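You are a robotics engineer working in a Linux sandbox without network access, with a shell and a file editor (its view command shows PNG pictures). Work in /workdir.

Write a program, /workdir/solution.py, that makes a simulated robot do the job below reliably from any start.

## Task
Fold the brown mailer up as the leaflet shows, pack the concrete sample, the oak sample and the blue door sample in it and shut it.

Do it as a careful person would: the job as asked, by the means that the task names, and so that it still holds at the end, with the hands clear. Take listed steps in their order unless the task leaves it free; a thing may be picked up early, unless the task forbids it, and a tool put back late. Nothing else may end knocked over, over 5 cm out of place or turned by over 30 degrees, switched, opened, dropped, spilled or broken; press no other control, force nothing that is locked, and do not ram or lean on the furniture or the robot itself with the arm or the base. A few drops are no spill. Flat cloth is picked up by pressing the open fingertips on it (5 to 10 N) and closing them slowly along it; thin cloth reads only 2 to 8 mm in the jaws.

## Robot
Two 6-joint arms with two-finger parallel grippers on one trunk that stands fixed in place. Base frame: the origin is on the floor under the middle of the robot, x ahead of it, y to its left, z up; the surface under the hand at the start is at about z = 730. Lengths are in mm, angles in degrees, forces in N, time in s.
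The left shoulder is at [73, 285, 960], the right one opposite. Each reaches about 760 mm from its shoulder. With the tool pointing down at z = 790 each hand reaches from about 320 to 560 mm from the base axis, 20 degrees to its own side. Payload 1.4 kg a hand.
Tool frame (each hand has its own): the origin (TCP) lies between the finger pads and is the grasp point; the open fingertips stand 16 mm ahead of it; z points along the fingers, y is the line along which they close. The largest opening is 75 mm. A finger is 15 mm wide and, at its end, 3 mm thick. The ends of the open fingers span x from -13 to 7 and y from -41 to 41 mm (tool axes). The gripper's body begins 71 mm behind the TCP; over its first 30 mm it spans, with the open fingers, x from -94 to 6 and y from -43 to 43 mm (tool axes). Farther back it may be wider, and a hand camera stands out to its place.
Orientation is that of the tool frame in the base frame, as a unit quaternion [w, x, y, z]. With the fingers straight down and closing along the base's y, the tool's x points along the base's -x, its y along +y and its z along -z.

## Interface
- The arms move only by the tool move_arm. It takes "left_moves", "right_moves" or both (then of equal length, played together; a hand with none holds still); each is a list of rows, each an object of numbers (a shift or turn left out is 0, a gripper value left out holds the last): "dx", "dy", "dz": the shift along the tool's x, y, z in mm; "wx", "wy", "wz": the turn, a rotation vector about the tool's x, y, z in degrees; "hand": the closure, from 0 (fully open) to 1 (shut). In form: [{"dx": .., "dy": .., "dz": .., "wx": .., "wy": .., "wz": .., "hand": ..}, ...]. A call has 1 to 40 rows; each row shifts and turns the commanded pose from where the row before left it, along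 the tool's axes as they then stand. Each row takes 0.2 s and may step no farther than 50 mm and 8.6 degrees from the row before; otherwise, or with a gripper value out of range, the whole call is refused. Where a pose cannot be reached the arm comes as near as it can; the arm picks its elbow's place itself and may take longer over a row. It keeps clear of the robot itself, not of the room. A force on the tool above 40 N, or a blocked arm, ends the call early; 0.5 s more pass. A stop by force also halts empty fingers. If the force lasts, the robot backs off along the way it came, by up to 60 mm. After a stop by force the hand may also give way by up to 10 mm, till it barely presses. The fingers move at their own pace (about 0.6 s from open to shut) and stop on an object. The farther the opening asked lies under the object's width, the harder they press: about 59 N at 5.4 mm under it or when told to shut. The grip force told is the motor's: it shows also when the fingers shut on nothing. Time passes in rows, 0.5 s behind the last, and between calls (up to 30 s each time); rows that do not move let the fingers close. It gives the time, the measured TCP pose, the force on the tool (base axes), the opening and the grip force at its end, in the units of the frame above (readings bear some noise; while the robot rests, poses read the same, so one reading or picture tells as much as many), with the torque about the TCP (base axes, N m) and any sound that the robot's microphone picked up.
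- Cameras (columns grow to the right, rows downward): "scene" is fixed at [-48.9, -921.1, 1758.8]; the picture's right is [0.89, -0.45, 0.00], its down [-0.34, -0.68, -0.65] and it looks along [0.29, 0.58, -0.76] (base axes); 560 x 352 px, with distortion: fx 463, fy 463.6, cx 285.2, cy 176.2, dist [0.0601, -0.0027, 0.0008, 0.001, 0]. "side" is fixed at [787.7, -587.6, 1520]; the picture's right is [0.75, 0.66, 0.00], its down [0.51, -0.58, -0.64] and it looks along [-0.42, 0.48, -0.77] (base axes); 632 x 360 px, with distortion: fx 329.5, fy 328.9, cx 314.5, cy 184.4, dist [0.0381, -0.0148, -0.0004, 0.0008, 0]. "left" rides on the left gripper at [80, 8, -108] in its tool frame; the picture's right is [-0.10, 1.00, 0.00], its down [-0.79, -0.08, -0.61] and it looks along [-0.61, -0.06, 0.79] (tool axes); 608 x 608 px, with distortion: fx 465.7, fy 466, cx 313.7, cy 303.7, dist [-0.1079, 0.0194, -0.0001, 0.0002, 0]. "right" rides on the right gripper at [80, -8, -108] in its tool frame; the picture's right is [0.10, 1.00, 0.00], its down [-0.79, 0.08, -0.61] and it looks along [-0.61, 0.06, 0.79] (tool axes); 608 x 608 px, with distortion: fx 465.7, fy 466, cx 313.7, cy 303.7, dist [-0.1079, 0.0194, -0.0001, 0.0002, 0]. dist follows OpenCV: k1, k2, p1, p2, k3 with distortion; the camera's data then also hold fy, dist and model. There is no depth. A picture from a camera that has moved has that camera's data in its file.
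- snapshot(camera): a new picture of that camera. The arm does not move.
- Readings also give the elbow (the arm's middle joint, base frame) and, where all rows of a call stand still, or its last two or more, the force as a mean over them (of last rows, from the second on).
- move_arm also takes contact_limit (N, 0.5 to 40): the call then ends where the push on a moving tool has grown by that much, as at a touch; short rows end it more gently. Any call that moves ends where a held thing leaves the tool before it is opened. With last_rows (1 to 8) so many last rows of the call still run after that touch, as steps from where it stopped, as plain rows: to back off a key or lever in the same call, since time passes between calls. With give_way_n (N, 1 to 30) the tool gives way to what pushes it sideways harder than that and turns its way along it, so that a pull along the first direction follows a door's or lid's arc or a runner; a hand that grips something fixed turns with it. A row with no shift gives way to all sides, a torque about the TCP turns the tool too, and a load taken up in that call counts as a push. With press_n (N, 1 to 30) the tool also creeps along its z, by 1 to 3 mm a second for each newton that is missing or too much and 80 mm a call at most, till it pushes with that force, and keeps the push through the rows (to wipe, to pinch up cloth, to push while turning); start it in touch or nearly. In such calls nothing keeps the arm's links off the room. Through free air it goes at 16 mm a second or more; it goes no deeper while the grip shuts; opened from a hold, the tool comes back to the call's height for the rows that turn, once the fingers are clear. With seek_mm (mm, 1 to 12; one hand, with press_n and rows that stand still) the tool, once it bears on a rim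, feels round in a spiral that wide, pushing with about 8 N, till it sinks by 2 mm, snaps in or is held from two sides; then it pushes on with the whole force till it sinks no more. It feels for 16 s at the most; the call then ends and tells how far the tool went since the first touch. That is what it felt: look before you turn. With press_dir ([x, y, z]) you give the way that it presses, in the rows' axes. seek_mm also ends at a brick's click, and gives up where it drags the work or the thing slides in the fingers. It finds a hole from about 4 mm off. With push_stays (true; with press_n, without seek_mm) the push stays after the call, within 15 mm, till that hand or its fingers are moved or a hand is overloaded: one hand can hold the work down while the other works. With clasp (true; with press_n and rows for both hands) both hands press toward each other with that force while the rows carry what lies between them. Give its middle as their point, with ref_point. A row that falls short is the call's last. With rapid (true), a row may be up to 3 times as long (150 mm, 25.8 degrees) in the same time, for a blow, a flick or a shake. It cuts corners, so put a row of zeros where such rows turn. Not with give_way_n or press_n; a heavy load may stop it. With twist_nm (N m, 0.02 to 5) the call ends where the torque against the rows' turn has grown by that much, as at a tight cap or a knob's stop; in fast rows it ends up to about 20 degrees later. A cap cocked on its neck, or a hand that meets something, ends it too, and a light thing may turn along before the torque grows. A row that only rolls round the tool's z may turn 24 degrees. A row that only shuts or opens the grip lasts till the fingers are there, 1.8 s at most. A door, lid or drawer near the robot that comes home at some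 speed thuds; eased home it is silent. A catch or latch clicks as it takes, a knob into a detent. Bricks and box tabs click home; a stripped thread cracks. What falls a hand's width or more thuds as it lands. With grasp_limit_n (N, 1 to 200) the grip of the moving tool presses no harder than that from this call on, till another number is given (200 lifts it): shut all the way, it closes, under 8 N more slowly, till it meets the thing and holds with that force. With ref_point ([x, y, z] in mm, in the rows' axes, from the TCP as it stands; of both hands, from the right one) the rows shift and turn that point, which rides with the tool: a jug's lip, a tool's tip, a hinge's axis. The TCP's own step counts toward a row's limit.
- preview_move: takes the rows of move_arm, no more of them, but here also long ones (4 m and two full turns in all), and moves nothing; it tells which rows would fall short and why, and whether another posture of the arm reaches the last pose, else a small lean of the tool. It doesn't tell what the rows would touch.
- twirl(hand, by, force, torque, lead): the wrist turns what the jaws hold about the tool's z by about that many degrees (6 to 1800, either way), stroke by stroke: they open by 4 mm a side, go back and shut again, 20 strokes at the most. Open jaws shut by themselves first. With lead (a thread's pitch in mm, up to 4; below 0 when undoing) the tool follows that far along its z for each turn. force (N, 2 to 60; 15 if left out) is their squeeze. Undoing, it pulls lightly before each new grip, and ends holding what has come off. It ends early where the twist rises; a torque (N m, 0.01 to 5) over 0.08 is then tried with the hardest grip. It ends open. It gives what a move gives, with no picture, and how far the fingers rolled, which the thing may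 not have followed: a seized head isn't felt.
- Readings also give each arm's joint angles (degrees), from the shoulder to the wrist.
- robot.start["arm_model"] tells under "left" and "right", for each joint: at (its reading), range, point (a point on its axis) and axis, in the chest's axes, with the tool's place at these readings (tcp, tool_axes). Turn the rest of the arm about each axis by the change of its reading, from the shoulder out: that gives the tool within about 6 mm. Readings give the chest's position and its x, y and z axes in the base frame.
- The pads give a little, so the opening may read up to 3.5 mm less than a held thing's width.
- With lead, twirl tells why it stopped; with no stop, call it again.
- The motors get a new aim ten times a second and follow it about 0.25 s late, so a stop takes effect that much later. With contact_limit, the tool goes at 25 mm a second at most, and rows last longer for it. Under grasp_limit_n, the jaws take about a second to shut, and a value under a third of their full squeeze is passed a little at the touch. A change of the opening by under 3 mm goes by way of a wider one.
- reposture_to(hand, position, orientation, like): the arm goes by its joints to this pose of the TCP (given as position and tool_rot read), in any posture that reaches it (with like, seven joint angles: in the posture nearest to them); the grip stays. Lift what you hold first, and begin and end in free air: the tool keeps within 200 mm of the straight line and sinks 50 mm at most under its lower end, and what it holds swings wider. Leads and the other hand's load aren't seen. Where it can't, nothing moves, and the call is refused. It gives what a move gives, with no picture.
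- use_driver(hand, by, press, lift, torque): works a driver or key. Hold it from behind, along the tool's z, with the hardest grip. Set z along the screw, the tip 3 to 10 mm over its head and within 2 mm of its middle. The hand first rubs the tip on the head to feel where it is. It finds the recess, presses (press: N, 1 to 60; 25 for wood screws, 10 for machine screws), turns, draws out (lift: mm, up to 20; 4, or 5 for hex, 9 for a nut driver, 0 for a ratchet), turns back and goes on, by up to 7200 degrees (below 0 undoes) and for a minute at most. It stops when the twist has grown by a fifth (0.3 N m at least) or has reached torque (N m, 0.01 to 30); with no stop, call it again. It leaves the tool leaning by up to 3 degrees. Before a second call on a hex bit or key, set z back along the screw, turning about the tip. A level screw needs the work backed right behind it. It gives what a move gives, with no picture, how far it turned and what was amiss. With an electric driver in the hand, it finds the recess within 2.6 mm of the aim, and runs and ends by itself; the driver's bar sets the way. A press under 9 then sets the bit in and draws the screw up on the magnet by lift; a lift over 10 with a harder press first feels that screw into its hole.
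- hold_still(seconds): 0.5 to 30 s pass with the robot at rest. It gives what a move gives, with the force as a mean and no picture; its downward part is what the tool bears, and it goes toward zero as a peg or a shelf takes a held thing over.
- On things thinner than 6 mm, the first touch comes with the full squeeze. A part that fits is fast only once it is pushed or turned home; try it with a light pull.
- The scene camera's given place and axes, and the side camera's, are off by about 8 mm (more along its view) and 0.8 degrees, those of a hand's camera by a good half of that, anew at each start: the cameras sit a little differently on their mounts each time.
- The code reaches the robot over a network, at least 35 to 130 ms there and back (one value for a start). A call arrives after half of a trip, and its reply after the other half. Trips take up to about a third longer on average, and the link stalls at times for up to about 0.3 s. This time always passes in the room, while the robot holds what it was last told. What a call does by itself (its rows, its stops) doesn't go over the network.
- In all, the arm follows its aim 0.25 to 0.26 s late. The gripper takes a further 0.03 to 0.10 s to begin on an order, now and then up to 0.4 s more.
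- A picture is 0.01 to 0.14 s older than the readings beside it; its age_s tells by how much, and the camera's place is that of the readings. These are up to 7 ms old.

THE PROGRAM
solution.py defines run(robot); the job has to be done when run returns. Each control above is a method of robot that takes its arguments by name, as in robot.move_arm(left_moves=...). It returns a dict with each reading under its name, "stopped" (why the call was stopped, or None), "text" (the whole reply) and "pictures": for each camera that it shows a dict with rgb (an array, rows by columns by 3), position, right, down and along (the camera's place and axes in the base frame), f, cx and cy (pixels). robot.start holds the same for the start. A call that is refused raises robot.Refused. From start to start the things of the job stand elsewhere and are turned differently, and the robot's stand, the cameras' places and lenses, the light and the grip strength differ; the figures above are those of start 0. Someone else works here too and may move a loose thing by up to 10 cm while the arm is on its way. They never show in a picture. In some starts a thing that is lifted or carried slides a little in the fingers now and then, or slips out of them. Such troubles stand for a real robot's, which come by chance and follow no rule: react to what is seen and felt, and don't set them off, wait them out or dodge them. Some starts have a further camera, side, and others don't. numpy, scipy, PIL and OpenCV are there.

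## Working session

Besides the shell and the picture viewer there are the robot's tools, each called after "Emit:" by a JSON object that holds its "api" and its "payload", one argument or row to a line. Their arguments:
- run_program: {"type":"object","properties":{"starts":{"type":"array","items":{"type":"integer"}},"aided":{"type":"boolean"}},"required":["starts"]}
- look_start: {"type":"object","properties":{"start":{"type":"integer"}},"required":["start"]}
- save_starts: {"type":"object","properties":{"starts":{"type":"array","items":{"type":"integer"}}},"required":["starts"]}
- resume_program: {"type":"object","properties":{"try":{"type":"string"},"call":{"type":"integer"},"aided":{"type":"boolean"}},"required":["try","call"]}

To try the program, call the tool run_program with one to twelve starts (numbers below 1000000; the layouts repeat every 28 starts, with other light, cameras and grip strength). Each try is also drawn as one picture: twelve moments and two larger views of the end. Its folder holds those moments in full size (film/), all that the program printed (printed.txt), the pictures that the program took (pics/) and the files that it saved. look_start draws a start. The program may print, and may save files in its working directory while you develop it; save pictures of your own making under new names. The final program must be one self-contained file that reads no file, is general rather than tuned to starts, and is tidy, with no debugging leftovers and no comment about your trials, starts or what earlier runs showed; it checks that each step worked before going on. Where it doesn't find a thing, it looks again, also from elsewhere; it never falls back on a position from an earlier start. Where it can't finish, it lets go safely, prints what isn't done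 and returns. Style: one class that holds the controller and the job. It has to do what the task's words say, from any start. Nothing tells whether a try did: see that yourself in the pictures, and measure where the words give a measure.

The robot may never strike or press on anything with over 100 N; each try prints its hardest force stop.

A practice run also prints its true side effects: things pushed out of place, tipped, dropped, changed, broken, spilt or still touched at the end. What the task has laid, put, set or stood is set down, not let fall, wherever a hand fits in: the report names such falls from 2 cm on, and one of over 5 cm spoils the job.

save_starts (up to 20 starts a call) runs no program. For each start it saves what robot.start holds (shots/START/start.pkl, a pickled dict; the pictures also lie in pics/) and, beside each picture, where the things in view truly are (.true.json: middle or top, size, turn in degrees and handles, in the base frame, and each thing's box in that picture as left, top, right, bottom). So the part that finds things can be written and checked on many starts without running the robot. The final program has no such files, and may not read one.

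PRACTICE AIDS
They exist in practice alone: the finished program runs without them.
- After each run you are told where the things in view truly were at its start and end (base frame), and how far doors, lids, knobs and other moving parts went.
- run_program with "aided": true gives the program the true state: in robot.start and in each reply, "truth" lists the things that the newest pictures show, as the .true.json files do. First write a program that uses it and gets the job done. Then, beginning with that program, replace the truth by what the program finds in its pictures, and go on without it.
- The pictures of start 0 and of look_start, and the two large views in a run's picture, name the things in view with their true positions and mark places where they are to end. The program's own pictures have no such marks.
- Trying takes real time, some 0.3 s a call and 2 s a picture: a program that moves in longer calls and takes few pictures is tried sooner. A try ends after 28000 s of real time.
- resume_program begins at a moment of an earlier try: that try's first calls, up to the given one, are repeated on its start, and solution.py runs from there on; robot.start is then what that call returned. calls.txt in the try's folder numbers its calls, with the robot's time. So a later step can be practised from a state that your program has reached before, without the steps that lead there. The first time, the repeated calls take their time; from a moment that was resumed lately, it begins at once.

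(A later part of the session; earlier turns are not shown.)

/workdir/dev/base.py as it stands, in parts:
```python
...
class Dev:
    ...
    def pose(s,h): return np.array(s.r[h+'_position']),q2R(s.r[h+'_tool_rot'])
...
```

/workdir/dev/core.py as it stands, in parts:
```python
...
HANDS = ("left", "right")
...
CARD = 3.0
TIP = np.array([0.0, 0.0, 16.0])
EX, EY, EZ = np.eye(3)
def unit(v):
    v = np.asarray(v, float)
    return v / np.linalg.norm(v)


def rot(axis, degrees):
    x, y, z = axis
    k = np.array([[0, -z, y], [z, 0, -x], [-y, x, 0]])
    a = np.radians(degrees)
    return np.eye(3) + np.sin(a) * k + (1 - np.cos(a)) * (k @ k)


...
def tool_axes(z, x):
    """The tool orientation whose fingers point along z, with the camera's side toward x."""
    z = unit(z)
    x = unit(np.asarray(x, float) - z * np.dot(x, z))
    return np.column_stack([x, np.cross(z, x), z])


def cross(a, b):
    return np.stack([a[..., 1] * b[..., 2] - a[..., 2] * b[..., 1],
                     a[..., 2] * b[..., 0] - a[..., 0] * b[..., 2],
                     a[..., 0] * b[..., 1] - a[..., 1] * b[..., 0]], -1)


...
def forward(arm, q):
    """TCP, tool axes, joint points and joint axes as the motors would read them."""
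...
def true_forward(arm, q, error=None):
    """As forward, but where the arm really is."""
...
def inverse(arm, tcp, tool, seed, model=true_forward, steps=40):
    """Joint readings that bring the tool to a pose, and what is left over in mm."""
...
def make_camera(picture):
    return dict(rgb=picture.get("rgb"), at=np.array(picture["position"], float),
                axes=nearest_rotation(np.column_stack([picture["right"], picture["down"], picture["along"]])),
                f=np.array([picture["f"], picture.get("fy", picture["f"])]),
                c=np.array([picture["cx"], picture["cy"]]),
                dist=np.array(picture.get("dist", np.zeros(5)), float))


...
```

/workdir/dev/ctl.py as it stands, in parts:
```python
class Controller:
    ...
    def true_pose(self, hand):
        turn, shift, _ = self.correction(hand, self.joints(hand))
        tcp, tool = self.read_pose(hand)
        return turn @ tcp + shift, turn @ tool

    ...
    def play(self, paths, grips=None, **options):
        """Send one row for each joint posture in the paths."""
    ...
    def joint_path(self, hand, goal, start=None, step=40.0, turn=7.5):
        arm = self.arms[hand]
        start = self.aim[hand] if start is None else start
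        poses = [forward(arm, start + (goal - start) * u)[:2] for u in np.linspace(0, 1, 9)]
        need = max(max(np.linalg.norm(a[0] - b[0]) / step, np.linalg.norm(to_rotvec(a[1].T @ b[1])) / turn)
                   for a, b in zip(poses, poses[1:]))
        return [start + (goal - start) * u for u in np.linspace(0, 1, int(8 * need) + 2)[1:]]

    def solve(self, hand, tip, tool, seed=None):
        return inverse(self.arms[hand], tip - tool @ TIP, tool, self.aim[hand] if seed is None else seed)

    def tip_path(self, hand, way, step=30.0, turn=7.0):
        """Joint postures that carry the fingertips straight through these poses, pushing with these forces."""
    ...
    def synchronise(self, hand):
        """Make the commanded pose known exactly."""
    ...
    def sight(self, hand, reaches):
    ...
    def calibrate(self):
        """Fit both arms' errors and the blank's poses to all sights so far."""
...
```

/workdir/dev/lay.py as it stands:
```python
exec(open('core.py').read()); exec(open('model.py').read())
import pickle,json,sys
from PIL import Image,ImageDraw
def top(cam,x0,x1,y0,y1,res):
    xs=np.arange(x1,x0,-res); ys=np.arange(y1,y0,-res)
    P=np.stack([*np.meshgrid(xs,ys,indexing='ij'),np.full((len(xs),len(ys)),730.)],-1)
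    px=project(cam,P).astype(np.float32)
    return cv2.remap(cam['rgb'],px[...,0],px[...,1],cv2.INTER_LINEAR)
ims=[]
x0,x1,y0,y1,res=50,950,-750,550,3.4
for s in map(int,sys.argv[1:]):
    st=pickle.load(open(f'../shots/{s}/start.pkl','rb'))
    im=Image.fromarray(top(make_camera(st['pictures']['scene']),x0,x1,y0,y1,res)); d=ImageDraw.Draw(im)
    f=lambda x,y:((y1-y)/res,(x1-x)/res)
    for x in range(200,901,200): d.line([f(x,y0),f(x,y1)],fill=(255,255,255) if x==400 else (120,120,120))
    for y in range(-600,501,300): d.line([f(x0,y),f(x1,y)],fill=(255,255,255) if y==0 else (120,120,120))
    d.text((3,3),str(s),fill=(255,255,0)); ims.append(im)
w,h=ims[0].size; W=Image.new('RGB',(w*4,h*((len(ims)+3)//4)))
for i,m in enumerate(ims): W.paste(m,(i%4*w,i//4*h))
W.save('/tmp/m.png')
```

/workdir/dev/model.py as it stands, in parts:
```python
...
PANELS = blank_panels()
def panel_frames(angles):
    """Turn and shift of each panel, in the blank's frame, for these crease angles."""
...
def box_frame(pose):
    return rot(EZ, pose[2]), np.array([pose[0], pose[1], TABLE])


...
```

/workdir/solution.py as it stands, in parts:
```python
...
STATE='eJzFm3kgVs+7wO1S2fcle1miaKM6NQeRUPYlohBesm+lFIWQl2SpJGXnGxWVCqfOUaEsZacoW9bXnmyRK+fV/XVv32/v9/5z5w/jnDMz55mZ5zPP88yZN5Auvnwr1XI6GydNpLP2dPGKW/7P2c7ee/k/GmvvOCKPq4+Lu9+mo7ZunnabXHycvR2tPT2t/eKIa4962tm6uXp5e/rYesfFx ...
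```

```bash
cd /workdir/dev; python - <<'EOF'
s=open('core.py').read()
s=s.replace('''def cross(a, b):''','''def leaning(toward_x, toward_y, camera):
    """Fingers down, their ends leaning by these angles, with the camera's side at this bearing."""
    z = unit([np.tan(np.radians(toward_x)), np.tan(np.radians(toward_y)), -1])
    side = rot(EZ, camera) @ EX
    return tool_axes(z, side - (z - EZ) * (z @ side) / (1 - z[2]))


def wrap(degrees):
    return (degrees + 180) % 360 - 180


def cross(a, b):''')
open('core.py','w').write(s)
EOF
cat > job.py <<'EOF'


TIP_CORNERS = np.array([[x, s * y, z] for x, y, z in ((6.5, 2.5, 0), (-3, 2.5, 0), (-12, 3.5, -5)) for s in (1, -1)])
NO_PUSH = np.zeros(3)
SHUT, OPEN = 1.0, 0.0


def face_point(panel, xy, folds, lean, gap=0.0):
    """Where the shut fingertips stand when they touch a panel's outer face at a place."""
    turn, shift = panel_frames(folds)[panel]
    normal = turn[:, 2]
    return turn @ [*xy, 0] + shift - normal * ((TIP_CORNERS @ leaning(*lean).T @ normal).max() + gap)


class Job(Controller):
    # ---- strokes in the blank's frame
    def at(self, point, lean, push=NO_PUSH, pad=NO_PUSH):
        turn, shift = box_frame(self.box)
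        tool = turn @ leaning(*lean)
        return turn @ point + shift - tool @ pad, tool, turn @ push

    def tip_pose(self, hand):
        tcp, tool = true_forward(self.arms[hand], self.aim[hand] - self.lean[hand])[:2]
        return tcp + tool @ TIP, tool

    def stroke(self, hand, way, grip=None, step=12.0):
        return self.play({hand: self.tip_path(hand, way, step)}, {hand: grip})

    def flight(self, hand, tip, tool):
        return self.joint_path(hand, self.solve(hand, tip, tool, self.arms[hand]["at"])[0])

    def fly(self, hand, pose, grip=None):
        return self.play({hand: self.flight(hand, *pose[:2])}, {hand: grip})

    def rise(self, hand, by=70.0):
        tip, tool = self.tip_pose(hand)
        return self.tip_path(hand, [(tip, tool, NO_PUSH), (tip - 8 * tool[:, 2], tool, NO_PUSH),
                                    (tip - by * tool[:, 2], tool, NO_PUSH)])

    def lift_off(self, hands, by=70.0):
        self.play({hand: self.rise(hand, by) for hand in hands})

    def park(self, hands=HANDS):
        down = leaning(0, 0, 180)
        self.play({h: self.flight(h, np.array([290, 300 if h == "left" else -300, 990.0]), down) for h in hands},
                  dict.fromkeys(hands, SHUT))

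    def upright(self, hand, point):
        """An orientation that reaches a point well: leaning outward the farther away it is."""
        out = point[:2] - self.arms[hand]["point"][0][:2]
        tilt = np.radians(np.clip((np.linalg.norm(out) - 370) / 7, 0, 38))
        return tool_axes([*(unit(out) * np.sin(tilt)), -np.cos(tilt)], [*-out, 0])

    def set_down(self, poses, force, above=60.0):
        """Put fingertips on places and press."""
        self.play({h: self.flight(h, tip - above * tool[:, 2], tool) for h, (tip, tool) in poses.items()},
                  dict.fromkeys(poses, SHUT))
        self.play({h: self.tip_path(h, [(tip - 10 * tool[:, 2], tool, NO_PUSH)])
                   + self.tip_path(h, [(tip, tool, NO_PUSH), (tip, tool, -force * EZ)], 6)
                   for h, (tip, tool) in poses.items()})

    def hold(self, hand, xy, lean, force=14.0, above=60.0):
        self.set_down({hand: self.at([*xy, CARD + 2], lean)[:2]}, force, above)

    def drag(self, tracks, force=6.0):
        """Press fingertips on things and slide them along these tracks."""
        self.set_down({h: (track[0], self.upright(h, track[0])) for h, track in tracks.items()}, force)
        paths = {}
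        for hand, track in tracks.items():
            way = [(b, self.upright(hand, b), force * (0.4 * unit(b - a + 1e-6) - EZ)) for a, b in zip(track, track[1:])]
            paths[hand] = self.tip_path(hand, way + [(*way[-1][:2], -force * EZ)], 40)
        self.play(paths)
        self.lift_off(tracks, 50)

    def slide_blank(self, goal):
        spots = np.array([[x, y, CARD + 2] for x in range(-120, 311, 20) for y in range(-240, 241, 20)
                          if all(any(cv2.pointPolygonTest(p["outline"].astype(np.float32), (x + dx, y + dy), True) > -3
                                     for p in PANELS.values()) for dx in (-12, 12) for dy in (-12, 12))], float)
        for _ in range(8):
            self.look()
            left = np.r_[goal[:2] - self.box[:2], wrap(goal[2] - self.box[2])]
            if np.linalg.norm(left[:2]) < 15 and abs(left[2]) < 5:
                return
            count = int(max(np.linalg.norm(left[:2]) / 12, abs(left[2]) / 3)) + 3
            frames = [box_frame(self.box + left * u) for u in np.linspace(0, 1, count)]
            tracks = np.array([spots @ turn.T + shift for turn, shift in frames])
            ease = {}
            for hand in HANDS:
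                reach = np.linalg.norm(tracks[..., :2] - self.arms[hand]["point"][0][:2], axis=2)
                ease[hand] = np.minimum(np.minimum(590 - reach, reach - 240), tracks[..., 0] - self.table_edge - 15)
            apart = tracks[:, :, None, :2] - tracks[:, None, :, :2]
            both = np.minimum(np.minimum(ease["left"][:, :, None], ease["right"][:, None]),
                              np.minimum(apart[..., 1] - 110, np.linalg.norm(apart, axis=3) - 190))
            both = np.minimum.accumulate(both)
            steps = int((both.max((1, 2)) > 0).sum())
            i, j = np.unravel_index(both[steps - 1].argmax(), both.shape[1:])
            print("slide", self.box, steps, count, spots[i], spots[j], both[steps - 1].max())
            self.drag({"left": tracks[:steps, i], "right": tracks[:steps, j]})

    # ---- folding
    def peel(self, hand, hinge, outward, length, lean, angles, force=14.0):
        """Raise a flat flap by the friction of one open finger's pad against its edge."""
        hinge, outward = np.array([*hinge, 2.0]), np.array([*outward, 0.0])
        pad = np.array([2, 37.5 * np.sign(leaning(*lean)[:, 1] @ outward), 0])
        edge = hinge + length * outward
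        self.fly(hand, self.at(edge + 10 * outward + 50 * EZ, lean, pad=pad), OPEN)
        self.stroke(hand, [self.at(edge + 5 * outward + 7 * EZ, lean, pad=pad)], step=25)
        self.stroke(hand, [self.at(edge + 3 * outward - 0.5 * EZ, lean, -EZ, pad)], step=5)
        self.stroke(hand, [self.at(edge, lean, -force / 2 * outward - EZ, pad),
                           self.at(edge, lean, -force * outward - 3 * EZ, pad)], step=3)
        self.note("in", hand)
        for angle, share, shorter in angles:
            radial = outward * np.cos(np.radians(angle)) + EZ * np.sin(np.radians(angle))
            self.stroke(hand, [self.at(hinge + (length - shorter) * radial, lean, -force * share * radial, pad)], step=8)
            self.note("arc %d" % angle, hand)
EOF
cat > devx.py <<'EOF'


import pickle, time, os
np.set_printoptions(suppress=True, linewidth=200, precision=1)
SHORT = {'front wall': 'front', 'back wall': 'back', 'lid': 'lid', 'tuck flap': 'tuck'}
for _s in ('left', 'right'):
    for _a, _b in (('front ear', 'front ear'), ('back ear', 'back ear'), ('outer wall', 'outer'), ('wall top', 'top'), ('inner wall', 'inner'), ('lid wing', 'wing')):
        SHORT[_s + ' ' + _a] = _s + ' ' + _b
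DOWN = tool_axes([0, 0, -1], [-1, 0, 0])
ABBR = lambda k: k.replace('left ', 'L').replace('right ', 'R').replace('front ear', 'fe').replace('back ear', 'be').replace('outer', 'o').replace('inner', 'i').replace('wing', 'w').replace('top', 't')


class Dev(Job):
    def tangles(s):
        return {SHORT[t['name'][13:]]: t['now'] for t in s.now.get('truth', []) if t['name'][13:] in SHORT}

    def thing(s, name):
        return next((t for t in s.now.get('truth', []) if t['name'].startswith(name)), None)

    def tbox(s):
        for t in s.now.get('truth', []):
            if t['name'] == 'brown mailer': return np.array([t['centre'][0], t['centre'][1], (t['yaw'] + 270) % 360 - 180]), t['centre'][2], t['tilt']

    def picture(s, camera):
        r = s.robot.snapshot(camera=camera)
        if 'truth' in r: s.now['truth'] = r['truth']
        return make_camera(r['pictures'][camera])

    def look(s):
        if s.tbox() is None: s.picture('scene')
        s.box = s.tbox()[0]

    def tipb(s, h):
        tcp, tool = s.true_pose(h); R, t = box_frame(s.box); return R.T @ (tcp + tool @ TIP - t)

    def note(s, tag, h=None):
        o = [tag, 't%.0f' % s.now['time']]; f = lambda v: '(%.0f %.0f %.0f)' % tuple(v)
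        R, t = box_frame(s.box)
        if h: o += [h[0] + f(s.tipb(h)), 'e' + f(s.tipb(h) - R.T @ (s.tip_pose(h)[0] - t)), 'F' + f(R.T @ s.now[h + '_contact_force'])]
        a = {ABBR(k): round(v) for k, v in s.tangles().items() if abs(v) > 1.5}
        last = s.__dict__.get('_a', {}); s._a = a
        ch = a if h is None else {k: a.get(k, 0) for k in {**last, **a} if abs(a.get(k, 0) - last.get(k, 0)) > 0}
        tb = s.tbox()
        if tb is not None:
            dd = np.r_[R[:2, :2].T @ (tb[0] - s.box)[:2], wrap((tb[0] - s.box)[2])]
            if abs(dd).max() > 1.2 or tb[2] > 0: o += ['box' + f(dd), 'tilt%d' % tb[2]]
        print(*o, ' '.join('%s=%d' % kv for kv in ch.items()), s.now.get('stopped') or '', *[l for l in s.now['text'].split('\n') if 'sound' in l or 'heard' in l or 'click' in l])

    def wait(s, t):
        s.now.update(s.robot.hold_still(seconds=t))

    def devcal(s, n=7):
        s.box = s.tbox()[0]; s.poses = [s.box.copy()]; rng = np.random.default_rng(1)
        s.park()
        for h in HANDS: s.synchronise(h)
        for h, sg in (('right', -1), ('left', 1)):
            K = s.arms[h]; k = 0
            while k < n:
                p = np.array([rng.uniform(250, 520), rng.uniform(-380, 80) if h == 'right' else rng.uniform(-200, 150), rng.uniform(785, 900)])
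                az = np.degrees(np.arctan2(p[1] - sg * 300, p[0] - 60))
                R = rot(EZ, az) @ rot(EY, -rng.uniform(-10, 45)) @ rot(EX, rng.uniform(-30, 30)) @ rot(EZ, -85 + 170 * k / (n - 1)) @ DOWN
                q, e1 = inverse(K, p, R, s.aim[h], forward)
                if e1 > .5 or (q < K['range'][:, 0] + 8).any() or (q > K['range'][:, 1] - 8).any() or q[2] < 20: continue
                cam = p + R @ [80, 0, -108]; v = R @ unit([-.3, 0, .95]); hit = cam + v * (733 - cam[2]) / v[2]
                if v[2] > -.5 or np.linalg.norm(hit[:2] - s.box[:2] - 60 * rot(EZ, s.box[2])[:2, 0]) > 190 or cam[2] < 900 or cam[0] < 210: continue
                path = s.joint_path(h, q)
                if min(forward(K, w)[0][2] for w in path) < 775: continue
                s.play({h: path + [q]}); k += 1
                if s.sight(h, (50, 40, 25, 14, 8, 5, 3, 3)):
                    s.calibrate()
                    if s.sights[-1]['miss'] > 12: s.sights.pop(); s.calibrate(); s.calibrate()
            s.park([h])
        print('cal', s.box, s.tbox(), [(x['match'], round(x['miss'], 1)) for x in s.sights]); print(s.arms['left']['error']); print(s.arms['right']['error'])

    def dump(s, name):
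        d = {k: v for k, v in s.__dict__.items() if k not in ('robot', 'now')}; d['_t'] = s.now['time']
        pickle.dump(d, open(name + '.pkl', 'wb')); s.note('DUMP ' + name)


def resume(robot):
    import base64, zlib
    d = Dev.__new__(Dev); d.__dict__.update(pickle.loads(zlib.decompress(base64.b64decode(STATE)))); d.robot = robot; d.now = dict(robot.start)
    return d
EOF
cat > build.py <<'EOF'
import sys,base64,zlib,os,pickle,re
os.chdir('/workdir/dev')
src=''.join(open(f).read() for f in ['core.py','model.py','ctl.py','job.py','devx.py',sys.argv[1]])
if len(sys.argv)>2:
    import glob
    run=glob.glob('/workdir/runs/%s_*'%sys.argv[2])[0]; raw=open(run+'/'+sys.argv[3]+'.pkl','rb').read()
    src+='\nSTATE=%r\n'%base64.b64encode(zlib.compress(raw)).decode()
    t=pickle.loads(raw)['_t']; L=open(run+'/calls.txt').read().split('\n')
    print(run.split('/')[-1],t,[l[:60] for l in L if re.search(r'\b%s\b'%re.escape('%.1f'%t),l)])
compile(src,'s','exec'); open('/workdir/solution.py','w').write(src)
EOF
tail -5 ../runs/011_start1/calls.txt | cut -c1-150
cat > x.py <<'EOF'


def run(robot):
    d = Dev(robot); d.devcal(); d.picture('scene'); d.dump('cal'); d.table_edge = 320
    for name, to in (('concrete', (370, 200)), ('blue', (470, 200))):
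        p = np.array(d.thing(name)['centre']) + [0, 0, 10]; to = np.array([*to, p[2]])
        d.drag({'left': np.linspace(p, to, 12)}); print(d.thing(name))
    d.slide_blank(np.array([450, -170, -90.])); d.park(); d.picture('scene'); d.dump('p1')
EOF
python build.py x.py; python lay.py 17
```

```text
108 207.2 s move_arm
109 208.2 s move_arm
110 209.2 s move_arm
111 210.7 s move_arm
112 210.8 s snapshot
```

View /tmp/m.png

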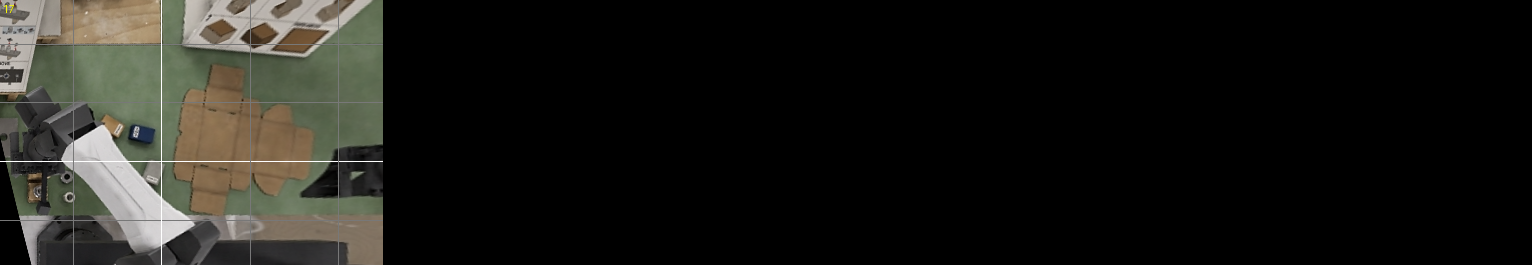

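```bash
cd /workdir/dev; sed -i 's/table_edge = 320/table_edge = 220/; s/\[450, -170, -90.\]/[420, -170, -90.]/' x.py; python build.py x.py
```

```text
(no output)
```

Emit:
{"api": "run_program", "payload": {
  "starts": [17],
  "aided": true
}}

```text
start 17: the program ran to its end; ended at 105 s after 56 calls; force stops 0; side effects: none; picture: runs/012_start17/film.png
truly, at the start (base frame, mm): brown mailer middle [497.0, -192.0, 731.0], turned 170.0 degrees; concrete sample middle [383.0, 34.0, 738.0], turned -111.0 degrees; brown mailer inside top [496.0, -196.0, 733.0], turned 170.0 degrees; oak sample middle [540.0, 173.0, 738.0], turned -31.0 degrees; blue door sample middle [514.0, 70.0, 738.0], turned 167.0 degrees; soap pump middle [390.0, 425.0, 778.0], turned -90.0 degrees; swivel spout middle [509.0, 387.0, 842.0], turned 50.0 degrees; soap pump flange middle [320.0, 425.0, 760.0], turned -90.0 degrees; spout bush middle [300.0, 325.0, 747.0], turned -90.0 degrees; spout trim ring middle [370.0, 325.0, 736.0], turned -90.0 degrees; soap nozzle middle [461.0, 311.0, 742.0], turned 80.0 degrees; brown mailer right inner wall middle [281.0, -154.0, 731.0], turned to 0.0 degrees (shut 90.0, open 0.0); brown mailer right wall top middle [320.0, -161.0, 731.0], turned to 0.0 degrees (shut 90.0, open 0.0); brown mailer right outer wall middle [359.0, -168.0, 731.0], turned to 0.0 degrees (shut 90.0, open 0.0); brown mailer right front ear middle [388.0, -75.0, 731.0], turned to -0.0 degrees (shut 90.0, open 0.0); brown mailer right back ear middle [355.0, -265.0, 731.0], turned to 0.0 degrees (shut 90.0, open 0.0)
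truly, at the end (base frame, mm): brown mailer middle [432.0, -171.0, 732.0], turned 179.0 degrees; concrete sample middle [370.0, 193.0, 738.0], turned -102.0 degrees; brown mailer inside top [432.0, -175.0, 733.0], turned 179.0 degrees; oak sample middle [554.0, 219.0, 738.0], turned -47.0 degrees; blue door sample middle [475.0, 188.0, 738.0], turned 165.0 degrees; spout bush middle [300.0, 325.0, 747.0], turned -90.0 degrees; swivel spout middle [509.0, 387.0, 842.0], turned 50.0 degrees; soap pump middle [390.0, 425.0, 778.0], turned -90.0 degrees; soap pump flange middle [320.0, 425.0, 760.0], turned -90.0 degrees; spout trim ring middle [370.0, 325.0, 736.0], turned -90.0 degrees; brown mailer right back ear middle [302.0, -265.0, 732.0], turned to 0.2 degrees (shut 90.0, open 0.0); brown mailer right lid wing middle [309.0, -363.0, 732.0], turned to 0.1 degrees (shut 90.0, open 0.0); soap nozzle middle [461.0, 311.0, 742.0], turned 80.0 degrees; brown mailer right outer wall middle [292.0, -168.0, 732.0], turned to 0.0 degrees (shut 90.0, open 0.0); brown mailer right wall top middle [252.0, -167.0, 732.0], turned to -0.0 degrees (shut 90.0, open 0.0); brown mailer back wall middle [430.0, -269.0, 732.0], turned to -0.0 degrees (shut 90.0, open 0.0)
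truly, parts that move: brown mailer right inner wall turns from 90 (shut) to 0 (open) degrees: 0 at the start, 0 to 0 on the way, -0 at the end; brown mailer right wall top turns from 90 (shut) to 0 (open) degrees: 0 at the start, 0 to 0 on the way, -0 at the end; brown mailer right outer wall turns from 90 (shut) to 0 (open) degrees: 0 at the start, 0 to 0 on the way, 0 at the end; brown mailer right front ear turns from 90 (shut) to 0 (open) degrees: -0 at the start, -0 to -0 on the way, 0 at the end; brown mailer right back ear turns from 90 (shut) to 0 (open) degrees: 0 at the start, 0 to 0.2 on the way, 0.2 at the end; brown mailer right lid wing turns from 90 (shut) to 0 (open) degrees: 0 at the start, 0 to 0.1 on the way, 0.1 at the end; brown mailer back wall turns from 90 (shut) to 0 (open) degrees: -0 at the start, -0 to -0 on the way, -0 at the end; brown mailer lid turns from 90 (shut) to 0 (open) degrees: -0 at the start, -0 to -0 on the way, 0 at the end
cal [ 497.2 -192.5  -99.6] (array([ 497., -192., -100.]), 731.0, 0) [(114, np.float64(2.2)), (142, np.float64(1.4)), (166, np.float64(1.1)), (98, np.float64(2.3)), (252, np.float64(1.9)), (160, np.float64(1.4)), (126, np.float64(1.2)), (193, np.float64(2.2)), (217, np.float64(1.2)), (227, np.float64(1.5)), (216, np.float64(1.3)), (114, np.float64(1.9)), (92, np.float64(2.2))]
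[-0.1  0.6 -0.1  0.2 -0.3  0.8 -0.1 -0.4 -0.2 -4.4  7.1 -4.   0.1 -0.8  0.   2.8  1.   2.2  0.   0.   0.   0.4  0.6  0.1]
[ 0.3 -0.3  0.5 -3.1 -0.2 -1.5  0.1  0.6 -0.1 -3.2  3.2  1.2  0.2 -0.7  0.  -7.7 -3.8  1.2  0.   0.   0.   0.2  0.6  0.1]
DUMP cal t55  
{'name': 'concrete sample', 'centre': [370.0, 193.0, 738.0], 'size': [48.0, 75.0, 16.0], 'yaw': -102.0, 'tilt': 0, 'foot_top_z': [730.0, 746.0]}
{'name': 'blue door sample', 'centre': [475.0, 188.0, 738.0], 'size': [48.0, 75.0, 16.0], 'yaw': 165.0, 'tilt': 0, 'foot_top_z': [730.0, 746.0]}
slide [ 497. -192. -100.] 9 9 [-120. -100.    5.] [100.  80.   5.] 83.90901835625505
slide [ 446. -174.  -93.] 5 5 [-120.  -60.    5.] [140. 100.   5.] 106.66113816163852
slide [ 435. -171.  -91.] 4 4 [-120.  -60.    5.] [160.  80.   5.] 117.80198418503329
DUMP p1 t104
```

```bash
cd /workdir/dev; cat > x.py <<'EOF'


def run(robot):
    d = resume(robot); d.look()
    d.hold('left', (-95, 0), (25, 15, 270)); d.note('hold', 'left'); d.look()
    d.peel('right', (254, 0), (1, 0), 65.7, (-10, 0, 270), [(8, 1, 0), (16, 1, 0), (26, 1, 0), (36, 1, 0), (46, 1, 0), (56, .8, 2), (66, .4, 8), (66, 0, 15)])
    d.picture('scene'); d.picture('side'); d.picture('right'); d.dump('s')
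EOF
python build.py x.py 012 p1
```

```text
012_start17 104.5 ['55 104.5 s move_arm']
```

Emit:
{"api": "resume_program", "payload": {
  "try": "012_start17",
  "call": 55,
  "aided": true
}}

```text
start 17: the program ran to its end; ended at 125 s after 17 calls; force stops 0; side effects: sample mailer front is still touched; picture: runs/013_start17/film.png
truly, at the start (base frame, mm): brown mailer middle [497.0, -192.0, 731.0], turned 170.0 degrees; concrete sample middle [383.0, 34.0, 738.0], turned -111.0 degrees; brown mailer inside top [496.0, -196.0, 733.0], turned 170.0 degrees; oak sample middle [540.0, 173.0, 738.0], turned -31.0 degrees; blue door sample middle [514.0, 70.0, 738.0], turned 167.0 degrees; soap pump middle [390.0, 425.0, 778.0], turned -90.0 degrees; swivel spout middle [509.0, 387.0, 842.0], turned 50.0 degrees; soap pump flange middle [320.0, 425.0, 760.0], turned -90.0 degrees; spout bush middle [300.0, 325.0, 747.0], turned -90.0 degrees; spout trim ring middle [370.0, 325.0, 736.0], turned -90.0 degrees; soap nozzle middle [461.0, 311.0, 742.0], turned 80.0 degrees; brown mailer right inner wall middle [281.0, -154.0, 731.0], turned to 0.0 degrees (shut 90.0, open 0.0); brown mailer right wall top middle [320.0, -161.0, 731.0], turned to 0.0 degrees (shut 90.0, open 0.0); brown mailer right outer wall middle [359.0, -168.0, 731.0], turned to 0.0 degrees (shut 90.0, open 0.0); brown mailer right front ear middle [388.0, -75.0, 731.0], turned to -0.0 degrees (shut 90.0, open 0.0); brown mailer right back ear middle [355.0, -265.0, 731.0], turned to 0.0 degrees (shut 90.0, open 0.0)
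truly, at the end (base frame, mm): brown mailer middle [436.0, -170.0, 732.0], turned 179.0 degrees; concrete sample middle [371.0, 193.0, 738.0], turned -98.0 degrees; brown mailer inside top [435.0, -174.0, 733.0], turned 179.0 degrees; oak sample middle [554.0, 219.0, 738.0], turned -45.0 degrees; blue door sample middle [476.0, 188.0, 738.0], turned 168.0 degrees; brown mailer front wall middle [437.0, -73.0, 731.0], turned to 0.0 degrees (shut 90.0, open 0.0); brown mailer tuck flap middle [432.0, -458.0, 732.0], turned to 0.5 degrees (shut 90.0, open 0.0); brown mailer lid middle [433.0, -365.0, 732.0], turned to -0.0 degrees (shut 90.0, open 0.0); brown mailer right front ear middle [309.0, -72.0, 732.0], turned to 0.2 degrees (shut 90.0, open 0.0); brown mailer left front ear middle [564.0, -75.0, 732.0], turned to 0.1 degrees (shut 90.0, open 0.0); brown mailer right lid wing middle [314.0, -363.0, 732.0], turned to 0.2 degrees (shut 90.0, open 0.0); brown mailer left lid wing middle [552.0, -366.0, 732.0], turned to 0.1 degrees (shut 90.0, open 0.0); brown mailer back wall middle [434.0, -269.0, 732.0], turned to -0.0 degrees (shut 90.0, open 0.0); brown mailer right outer wall middle [296.0, -169.0, 732.0], turned to 0.1 degrees (shut 90.0, open 0.0); brown mailer left outer wall middle [576.0, -172.0, 732.0], turned to 0.1 degrees (shut 90.0, open 0.0); brown mailer right back ear middle [307.0, -265.0, 732.0], turned to 0.1 degrees (shut 90.0, open 0.0)
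truly, parts that move: brown mailer right inner wall turns from 90 (shut) to 0 (open) degrees: 0 at the start, 0 to 0 on the way, 0 at the end; brown mailer right wall top turns from 90 (shut) to 0 (open) degrees: 0 at the start, 0 to 0 on the way, -0 at the end; brown mailer right outer wall turns from 90 (shut) to 0 (open) degrees: 0 at the start, 0 to 0.1 on the way, 0.1 at the end; brown mailer right front ear turns from 90 (shut) to 0 (open) degrees: -0 at the start, -0 to 0.2 on the way, 0.2 at the end; brown mailer right back ear turns from 90 (shut) to 0 (open) degrees: 0 at the start, 0 to 0.1 on the way, 0.1 at the end; brown mailer right lid wing turns from 90 (shut) to 0 (open) degrees: 0 at the start, 0 to 0.2 on the way, 0.2 at the end; brown mailer back wall turns from 90 (shut) to 0 (open) degrees: -0 at the start, -0 to 1.6 on the way, -0 at the end; brown mailer lid turns from 90 (shut) to 0 (open) degrees: -0 at the start, -0 to 5.9 on the way, -0 at the end
hold t110 l(-99 -1 -0) e(-4 -1 -5) F(-3 -2 18)  
in t116 r(277 4 8) e(-6 2 -0) F(14 -0 4)  
arc 8 t117 r(276 5 14) e(-6 3 -3) F(13 2 -1) box(-2 1 0) tilt0  
arc 16 t118 r(276 5 22) e(-4 3 -5) F(11 2 -0) box(-2 1 0) tilt0 lid=2 
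arc 26 t120 r(275 6 31) e(-2 4 -7) F(10 -4 1) box(-2 1 0) tilt0 lid=4 
arc 36 t120 r(273 7 37) e(3 5 -10) F(12 -1 2) box(-2 1 0) tilt0 lid=6 tuck=3 back=2 
arc 46 t122 r(238 4 50) e(-25 2 -6) F(0 1 1) box(-3 2 0) tilt0 tuck=0 lid=0 back=0 
arc 56 t123 r(234 2 55) e(-19 0 -6) F(1 2 -1) box(-3 2 0) tilt0  
arc 66 t124 r(234 3 58) e(-6 1 -3) F(1 4 -0) box(-3 2 0) tilt0  
arc 66 t125 r(238 2 55) e(0 0 0) F(-0 0 -0) box(-3 2 0) tilt0  
DUMP s t125 box(-3 2 0) tilt0
```

```bash
cd /workdir/dev; cat > x.py <<'EOF'


def run(robot):
    d = resume(robot); d.look()
    d.hold('left', (-95, 0), (25, 15, 270)); d.note('hold', 'left'); d.picture('scene'); d.look(); d.dump('h')
    d.peel('right', (134.3, 0), (1, 0), 185.4, (-10, 0, 270), [(3, 1, 0), (6, .9, 0), (9, .8, 0), (12, .7, 0), (12, .35, 0), (12, 0, -1), (12, 0, -10)])
    d.wait(3); d.note('rest', 'right')
    d.picture('scene'); d.picture('side'); d.picture('right'); d.wait(.5); d.dump('s')
EOF
python build.py x.py 012 p1
```

```text
012_start17 104.5 ['55 104.5 s move_arm']
```

Emit:
{"api": "resume_program", "payload": {
  "try": "012_start17",
  "call": 55,
  "aided": true
}}

```text
start 17: the program ran to its end; ended at 129 s after 19 calls; force stops 0; side effects: sample mailer front is still touched; picture: runs/014_start17/film.png
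truly, at the start (base frame, mm): brown mailer middle [497.0, -192.0, 731.0], turned 170.0 degrees; concrete sample middle [383.0, 34.0, 738.0], turned -111.0 degrees; brown mailer inside top [496.0, -196.0, 733.0], turned 170.0 degrees; oak sample middle [540.0, 173.0, 738.0], turned -31.0 degrees; blue door sample middle [514.0, 70.0, 738.0], turned 167.0 degrees; soap pump middle [390.0, 425.0, 778.0], turned -90.0 degrees; swivel spout middle [509.0, 387.0, 842.0], turned 50.0 degrees; soap pump flange middle [320.0, 425.0, 760.0], turned -90.0 degrees; spout bush middle [300.0, 325.0, 747.0], turned -90.0 degrees; spout trim ring middle [370.0, 325.0, 736.0], turned -90.0 degrees; soap nozzle middle [461.0, 311.0, 742.0], turned 80.0 degrees; brown mailer right inner wall middle [281.0, -154.0, 731.0], turned to 0.0 degrees (shut 90.0, open 0.0); brown mailer right wall top middle [320.0, -161.0, 731.0], turned to 0.0 degrees (shut 90.0, open 0.0); brown mailer right outer wall middle [359.0, -168.0, 731.0], turned to 0.0 degrees (shut 90.0, open 0.0); brown mailer right front ear middle [388.0, -75.0, 731.0], turned to -0.0 degrees (shut 90.0, open 0.0); brown mailer right back ear middle [355.0, -265.0, 731.0], turned to 0.0 degrees (shut 90.0, open 0.0)
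truly, at the end (base frame, mm): brown mailer middle [435.0, -171.0, 732.0], turned 179.0 degrees; concrete sample middle [371.0, 193.0, 738.0], turned -98.0 degrees; brown mailer inside top [435.0, -175.0, 733.0], turned 179.0 degrees; oak sample middle [554.0, 219.0, 738.0], turned -45.0 degrees; blue door sample middle [476.0, 188.0, 738.0], turned 168.0 degrees; brown mailer front wall middle [437.0, -73.0, 731.0], turned to 0.2 degrees (shut 90.0, open 0.0); brown mailer tuck flap middle [431.0, -458.0, 732.0], turned to 1.0 degrees (shut 90.0, open 0.0); brown mailer lid middle [432.0, -365.0, 732.0], turned to -0.0 degrees (shut 90.0, open 0.0); brown mailer right front ear middle [309.0, -72.0, 732.0], turned to 0.3 degrees (shut 90.0, open 0.0); brown mailer left front ear middle [564.0, -76.0, 732.0], turned to 0.1 degrees (shut 90.0, open 0.0); brown mailer right lid wing middle [313.0, -364.0, 732.0], turned to 0.2 degrees (shut 90.0, open 0.0); brown mailer left lid wing middle [551.0, -367.0, 732.0], turned to 0.1 degrees (shut 90.0, open 0.0); brown mailer right outer wall middle [295.0, -169.0, 732.0], turned to 0.1 degrees (shut 90.0, open 0.0); brown mailer left outer wall middle [575.0, -173.0, 732.0], turned to 0.0 degrees (shut 90.0, open 0.0); brown mailer back wall middle [434.0, -269.0, 732.0], turned to -0.3 degrees (shut 90.0, open 0.0); brown mailer right wall top middle [255.0, -168.0, 732.0], turned to -0.0 degrees (shut 90.0, open 0.0)
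truly, parts that move: brown mailer right inner wall turns from 90 (shut) to 0 (open) degrees: 0 at the start, 0 to 0 on the way, 0 at the end; brown mailer right wall top turns from 90 (shut) to 0 (open) degrees: 0 at the start, 0 to 0 on the way, -0 at the end; brown mailer right outer wall turns from 90 (shut) to 0 (open) degrees: 0 at the start, 0 to 0.2 on the way, 0.1 at the end; brown mailer right front ear turns from 90 (shut) to 0 (open) degrees: -0 at the start, -0 to 0.3 on the way, 0.3 at the end; brown mailer right back ear turns from 90 (shut) to 0 (open) degrees: 0 at the start, 0 to 0.1 on the way, 0.1 at the end; brown mailer right lid wing turns from 90 (shut) to 0 (open) degrees: 0.2 at the start, 0.2 to 0.2 on the way, 0.2 at the end; brown mailer back wall turns from 90 (shut) to 0 (open) degrees: -0 at the start, -0.3 to 3.7 on the way, -0.3 at the end; brown mailer front wall turns from 90 (shut) to 0 (open) degrees: -0 at the start, -0 to 0.2 on the way, 0.2 at the end
hold t110 l(-99 0 0) e(-4 0 -5) F(-1 0 20)  
DUMP h t110  
in t116 r(276 4 8) e(-7 2 -0) F(14 -2 3)  
arc 3 t117 r(276 6 16) e(-7 4 -3) F(12 1 -2) box(-2 1 0) tilt0  
arc 6 t118 r(276 6 24) e(-6 4 -4) F(11 1 -1) box(-2 1 0) tilt0 lid=2 
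arc 9 t120 r(276 5 34) e(-5 3 -3) F(9 0 -0) box(-2 1 0) tilt0 lid=4 back=2 
arc 12 t120 r(275 6 44) e(-4 4 -3) F(7 -1 1) box(-2 1 0) tilt0 lid=5 back=4 tuck=2 
arc 12 t122 r(277 5 45) e(-2 3 -2) F(5 1 -1) box(-2 1 0) tilt0  
arc 12 t122 r(281 3 47) e(1 1 -1) F(1 2 -1) box(-2 1 0) tilt0 tuck=0 lid=0 back=0 
arc 12 t124 r(289 3 50) e(0 1 1) F(-2 -2 1) box(-2 1 0) tilt0  
rest t127 r(289 3 50) e(0 1 1) F(-1 -1 0) box(-2 1 0) tilt0  
DUMP s t129 box(-2 1 0) tilt0
```

```bash
cd /workdir/dev; python - <<'EOF'
s=open('job.py').read()
s=s[:s.index("    # ---- folding")]+'''    # ---- folding
    def peel(self, hand, hinge, outward, length, camera, top, force=14.0, sideways=0.0, pin=False):
        """Raise a flat flap by the friction of one open finger's pad against its edge, and ease it back.

        With pin, the other finger stays just over the panel behind the crease and keeps that down."""
        hinge, outward = np.array([*hinge, 2.0]), np.array([*outward, 0.0])

        def pose(angle, push, beyond=0.0, above=0.0):
            radial = outward * np.cos(np.radians(angle)) + EZ * np.sin(np.radians(angle))
            tilt = np.degrees(np.arcsin((7 - length * radial[2]) / 75)) if pin else 10
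            lean = (*(-tilt * outward + sideways * cross(EZ, outward))[:2], camera)
            pad = np.array([2, 37.5 * np.sign(leaning(*lean)[:, 1] @ outward), 0])
            return self.at(hinge + (length + beyond) * radial + above * EZ, lean,
                           -push * radial - (EZ if angle == 0 and above <= 0 else 0), pad)

        self.fly(hand, pose(0, 0, 10, 50), OPEN)
        self.stroke(hand, [pose(0, 0, 5, 7)], step=25)
        self.stroke(hand, [pose(0, 0, 3, -0.5), pose(0, force / 2), pose(0, force, 0, -1)], step=3)
        self.note("in", hand)
        for angle in np.linspace(0, top, 6)[1:]:
            self.stroke(hand, [pose(angle, force)], step=6)
            self.note("arc %d" % angle, hand)
        for angle, push, beyond in ((top * 0.75, force * 0.8, 0), (top / 2, force * 0.6, 0), (top / 2, 0, 3)):
            self.stroke(hand, [pose(angle, push, beyond)], step=6)
            self.note("back %d" % angle, hand)
        self.stroke(hand, [pose(top / 2, 0, 14), pose(top / 2, 0, 20, 40)], step=20)
        self.note("off", hand)

    def follow(self, hand, knots, step=12.0):
        """Carry the shut fingertips over places on panels: (panel, place, crease angles, lean)."""
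        self.stroke(hand, [self.at(face_point(*knot), knot[3]) for knot in knots], SHUT, step)
'''
open('job.py','w').write(s)
EOF
cat > x.py <<'EOF'


def run(robot):
    d = resume(robot); d.look()
    d.peel('right', (254, 0), (1, 0), 65.7, 270, 40, pin=True)
    d.wait(1); d.dump('peel')
    if d.tangles()['tuck'] < 6: return
    L = (-55, 0, 270)
    d.fly('right', d.at([345, 0, 50], L), SHUT)
    d.stroke('right', [d.at([330, 0, 5], L), d.at([312, 0, 4], L)]); d.note('under', 'right')
    for p, x, b, l, t, tilt in (('tuck', 300, 0, 0, 18, 55), ('tuck', 298, 8, 10, 16, 55), ('tuck', 298, 22, 21, 16, 55), ('tuck', 298, 36, 30, 16, 55), ('tuck', 285, 48, 34, 14, 55), ('lid', 235, 60, 30, 0, 55), ('lid', 180, 72, 22, 0, 55), ('back', 124, 88, 0, 0, 50), ('back', 122, 100, 0, 0, 45), ('back', 122, 112, 0, 0, 40)):
        d.follow('right', [(p, (x, 0), dict(back=b, lid=l, tuck=t), (-tilt, 0, 270))]); d.note('%s %d %d %d' % (p, b, l, t), 'right')
    d.picture('scene'); d.wait(.5); d.dump('up')
    d.lift_off(['left']); d.park(['left'])
    for b in (125, 140, 155, 168, 175, 160, 140, 120, 105, 95, 85, 75):
        d.follow('right', [('back', (122, 0), dict(back=b), (-np.interp(b, [85, 112, 175], [50, 40, 25]), 0, 270))], 8); d.note('%d' % b, 'right')
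    d.lift_off(['right'], 40); d.picture('scene'); d.picture('side'); d.wait(.5); d.dump('s')
EOF
python build.py x.py 014 h
```

```text
014_start17 110.4 ['57 110.4 s move_arm']
```

Emit:
{"api": "resume_program", "payload": {
  "try": "014_start17",
  "call": 57,
  "aided": true
}}

```text
start 17: the program ran to its end; ended at 169 s after 45 calls; force stops 1, the hardest at 40 N; side effects: none; picture: runs/015_start17/film.png
truly, at the start (base frame, mm): brown mailer middle [497.0, -192.0, 731.0], turned 170.0 degrees; concrete sample middle [383.0, 34.0, 738.0], turned -111.0 degrees; brown mailer inside top [496.0, -196.0, 733.0], turned 170.0 degrees; oak sample middle [540.0, 173.0, 738.0], turned -31.0 degrees; blue door sample middle [514.0, 70.0, 738.0], turned 167.0 degrees; soap pump middle [390.0, 425.0, 778.0], turned -90.0 degrees; swivel spout middle [509.0, 387.0, 842.0], turned 50.0 degrees; soap pump flange middle [320.0, 425.0, 760.0], turned -90.0 degrees; spout bush middle [300.0, 325.0, 747.0], turned -90.0 degrees; spout trim ring middle [370.0, 325.0, 736.0], turned -90.0 degrees; soap nozzle middle [461.0, 311.0, 742.0], turned 80.0 degrees; brown mailer right inner wall middle [281.0, -154.0, 731.0], turned to 0.0 degrees (shut 90.0, open 0.0); brown mailer right wall top middle [320.0, -161.0, 731.0], turned to 0.0 degrees (shut 90.0, open 0.0); brown mailer right outer wall middle [359.0, -168.0, 731.0], turned to 0.0 degrees (shut 90.0, open 0.0); brown mailer right front ear middle [388.0, -75.0, 731.0], turned to -0.0 degrees (shut 90.0, open 0.0); brown mailer right back ear middle [355.0, -265.0, 731.0], turned to 0.0 degrees (shut 90.0, open 0.0)
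truly, at the end (base frame, mm): brown mailer middle [415.0, 9.0, 731.0], turned -171.0 degrees; concrete sample middle [371.0, 193.0, 738.0], turned -98.0 degrees; brown mailer inside top [416.0, 5.0, 733.0], turned -171.0 degrees; oak sample middle [554.0, 219.0, 738.0], turned -45.0 degrees; blue door sample middle [473.0, 198.0, 738.0], turned 170.0 degrees; brown mailer tuck flap middle [454.0, -240.0, 851.0], turned to 14.0 degrees (shut 90.0, open 0.0); brown mailer lid middle [442.0, -166.0, 798.0], turned to 0.5 degrees (shut 90.0, open 0.0); brown mailer right lid wing middle [324.0, -184.0, 798.0], turned to 0.2 degrees (shut 90.0, open 0.0); brown mailer left lid wing middle [560.0, -147.0, 798.0], turned to 0.1 degrees (shut 90.0, open 0.0); brown mailer back wall middle [429.0, -83.0, 750.0], turned to 29.6 degrees (shut 90.0, open 0.0); spout bush middle [300.0, 325.0, 747.0], turned -90.0 degrees; brown mailer right back ear middle [303.0, -102.0, 749.0], turned to 0.1 degrees (shut 90.0, open 0.0); swivel spout middle [509.0, 387.0, 842.0], turned 50.0 degrees; soap pump middle [390.0, 425.0, 778.0], turned -90.0 degrees; soap pump flange middle [320.0, 425.0, 760.0], turned -90.0 degrees; spout trim ring middle [370.0, 325.0, 736.0], turned -90.0 degrees
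truly, parts that move: brown mailer right inner wall turns from 90 (shut) to 0 (open) degrees: 0 at the start, 0 to 0 on the way, 0 at the end; brown mailer right wall top turns from 90 (shut) to 0 (open) degrees: 0 at the start, 0 to 0 on the way, -0 at the end; brown mailer right outer wall turns from 90 (shut) to 0 (open) degrees: 0 at the start, 0 to 0.6 on the way, 0 at the end; brown mailer right front ear turns from 90 (shut) to 0 (open) degrees: -0 at the start, -0 to 0.3 on the way, 0.3 at the end; brown mailer right back ear turns from 90 (shut) to 0 (open) degrees: 0 at the start, 0 to 0.1 on the way, 0.1 at the end; brown mailer right lid wing turns from 90 (shut) to 0 (open) degrees: 0.2 at the start, 0.2 to 0.2 on the way, 0.2 at the end; brown mailer back wall turns from 90 (shut) to 0 (open) degrees: -0 at the start, -0 to 70.5 on the way, 29.6 at the end; brown mailer front wall turns from 90 (shut) to 0 (open) degrees: -0 at the start, -0 to 19.4 on the way, 6.5 at the end
86.  44. -33.]
tuck 22 21 16 t136 r(242 0 130) e(5 1 -10) F(4 3 -0) box(-12 3 0) tilt8 tuck=24 lid=12 back=12 front=8 
MISS right [ 430. -402.  878.] 3.0 [-32.  53.  62.  86.  44. -32.]
MISS right [ 430. -393.  886.] 6.1 [-31.  51.  63.  86.  43. -31.]
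MISS right [ 430. -385.  894.] 9.2 [-30.  50.  64.  86.  43. -30.]
MISS right [ 430. -376.  903.] 12.3 [-29.  49.  65.  86.  42. -29.]
MISS right [ 430. -368.  911.] 15.5 [-28.  47.  66.  86.  42. -28.]
MISS right [ 431. -360.  919.] 18.7 [-27.  46.  67.  86.  41. -27.]
MISS right [ 431. -351.  927.] 21.8 [-26.  45.  67.  86.  41. -26.]
tuck 36 30 16 t138 r(180 -1 179) e(6 -1 -12) F(3 0 1) box(-15 3 0) tilt20 front=19 tuck=14 back=18 
MISS right [ 431. -328.  927.] 4.5 [-23.  44.  68.  86.  40. -24.]
MISS right [ 432. -318.  930.] 6.8 [-22.  44.  68.  86.  40. -23.]
MISS right [ 432. -309.  933.] 9.0 [-21.  44.  69.  86.  39. -23.]
MISS right [ 432. -299.  935.] 11.3 [-20.  44.  69.  86.  39. -22.]
tuck 48 34 14 t140 r(126 -2 193) e(2 -2 -9) F(3 1 0) box(-12 3 0) tilt8 front=8 back=51 
lid 60 30 0 t142 r(101 -3 158) e(-0 -3 -7) F(1 -1 1) box(-12 3 0) tilt10 front=10 lid=6 back=57 
lid 72 22 0 t143 r(87 -1 106) e(4 -1 -10) F(-0 -3 0) box(-12 3 0) tilt10 lid=3 back=55 
back 88 0 0 t145 r(72 -0 54) e(5 -0 -9) F(1 -0 0) box(-13 2 0) tilt8 front=8 back=56 tuck=13 
back 100 0 0 t146 r(61 1 49) e(7 1 -12) F(4 2 1) box(-13 3 0) tilt9 front=9 back=62 tuck=0 
back 112 0 0 t147 r(54 1 42) e(13 1 -16) F(6 -1 1) box(-13 3 0) tilt8 back=70 front=8 
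DUMP up t148 box(-13 3 0) tilt8 back=70 front=8 lid=3 
125 t154 r(30 -1 42) e(2 -1 -11) F(0 2 -1) box(-122 -11 7) tilt6 back=41 front=0 lid=2 tuck=14 
140 t156 r(20 -2 31) e(3 -2 -11) F(-0 -1 1) box(-144 -15 8) tilt4 back=40 
155 t157 r(10 -1 18) e(2 -1 -11) F(-0 3 -1) box(-165 -19 9) tilt1  
168 t158 r(6 -1 5) e(3 -1 -11) F(1 -2 0) box(-178 -21 9) tilt0  
175 t158 r(5 -1 2) e(3 -1 -7) F(4 -3 7) box(-182 -22 10) tilt0  
160 t159 r(9 -1 11) e(4 -1 -13) F(-0 1 -0) box(-182 -22 10) tilt0 back=38 
140 t161 r(19 -1 28) e(3 -1 -14) F(0 1 -1) box(-182 -22 10) tilt0 back=37 
120 t162 r(36 -1 44) e(3 -1 -11) F(-0 2 -1) box(-182 -22 10) tilt0 lid=0 back=35 
105 t163 r(50 -1 50) e(2 -1 -11) F(-1 -3 0) box(-182 -22 10) tilt0 back=32 
95 t164 r(62 0 53) e(3 0 -9) F(-1 -3 1) box(-182 -22 10) tilt0 back=30 
85 t165 r(73 -0 52) e(3 -0 -10) F(-1 -2 0) box(-182 -22 10) tilt0  
75 t166 r(82 -0 50) e(1 -0 -10) F(-1 -2 0) box(-182 -22 10) tilt0  
DUMP s t169 box(-182 -22 10) tilt0 tuck=14 back=30
```

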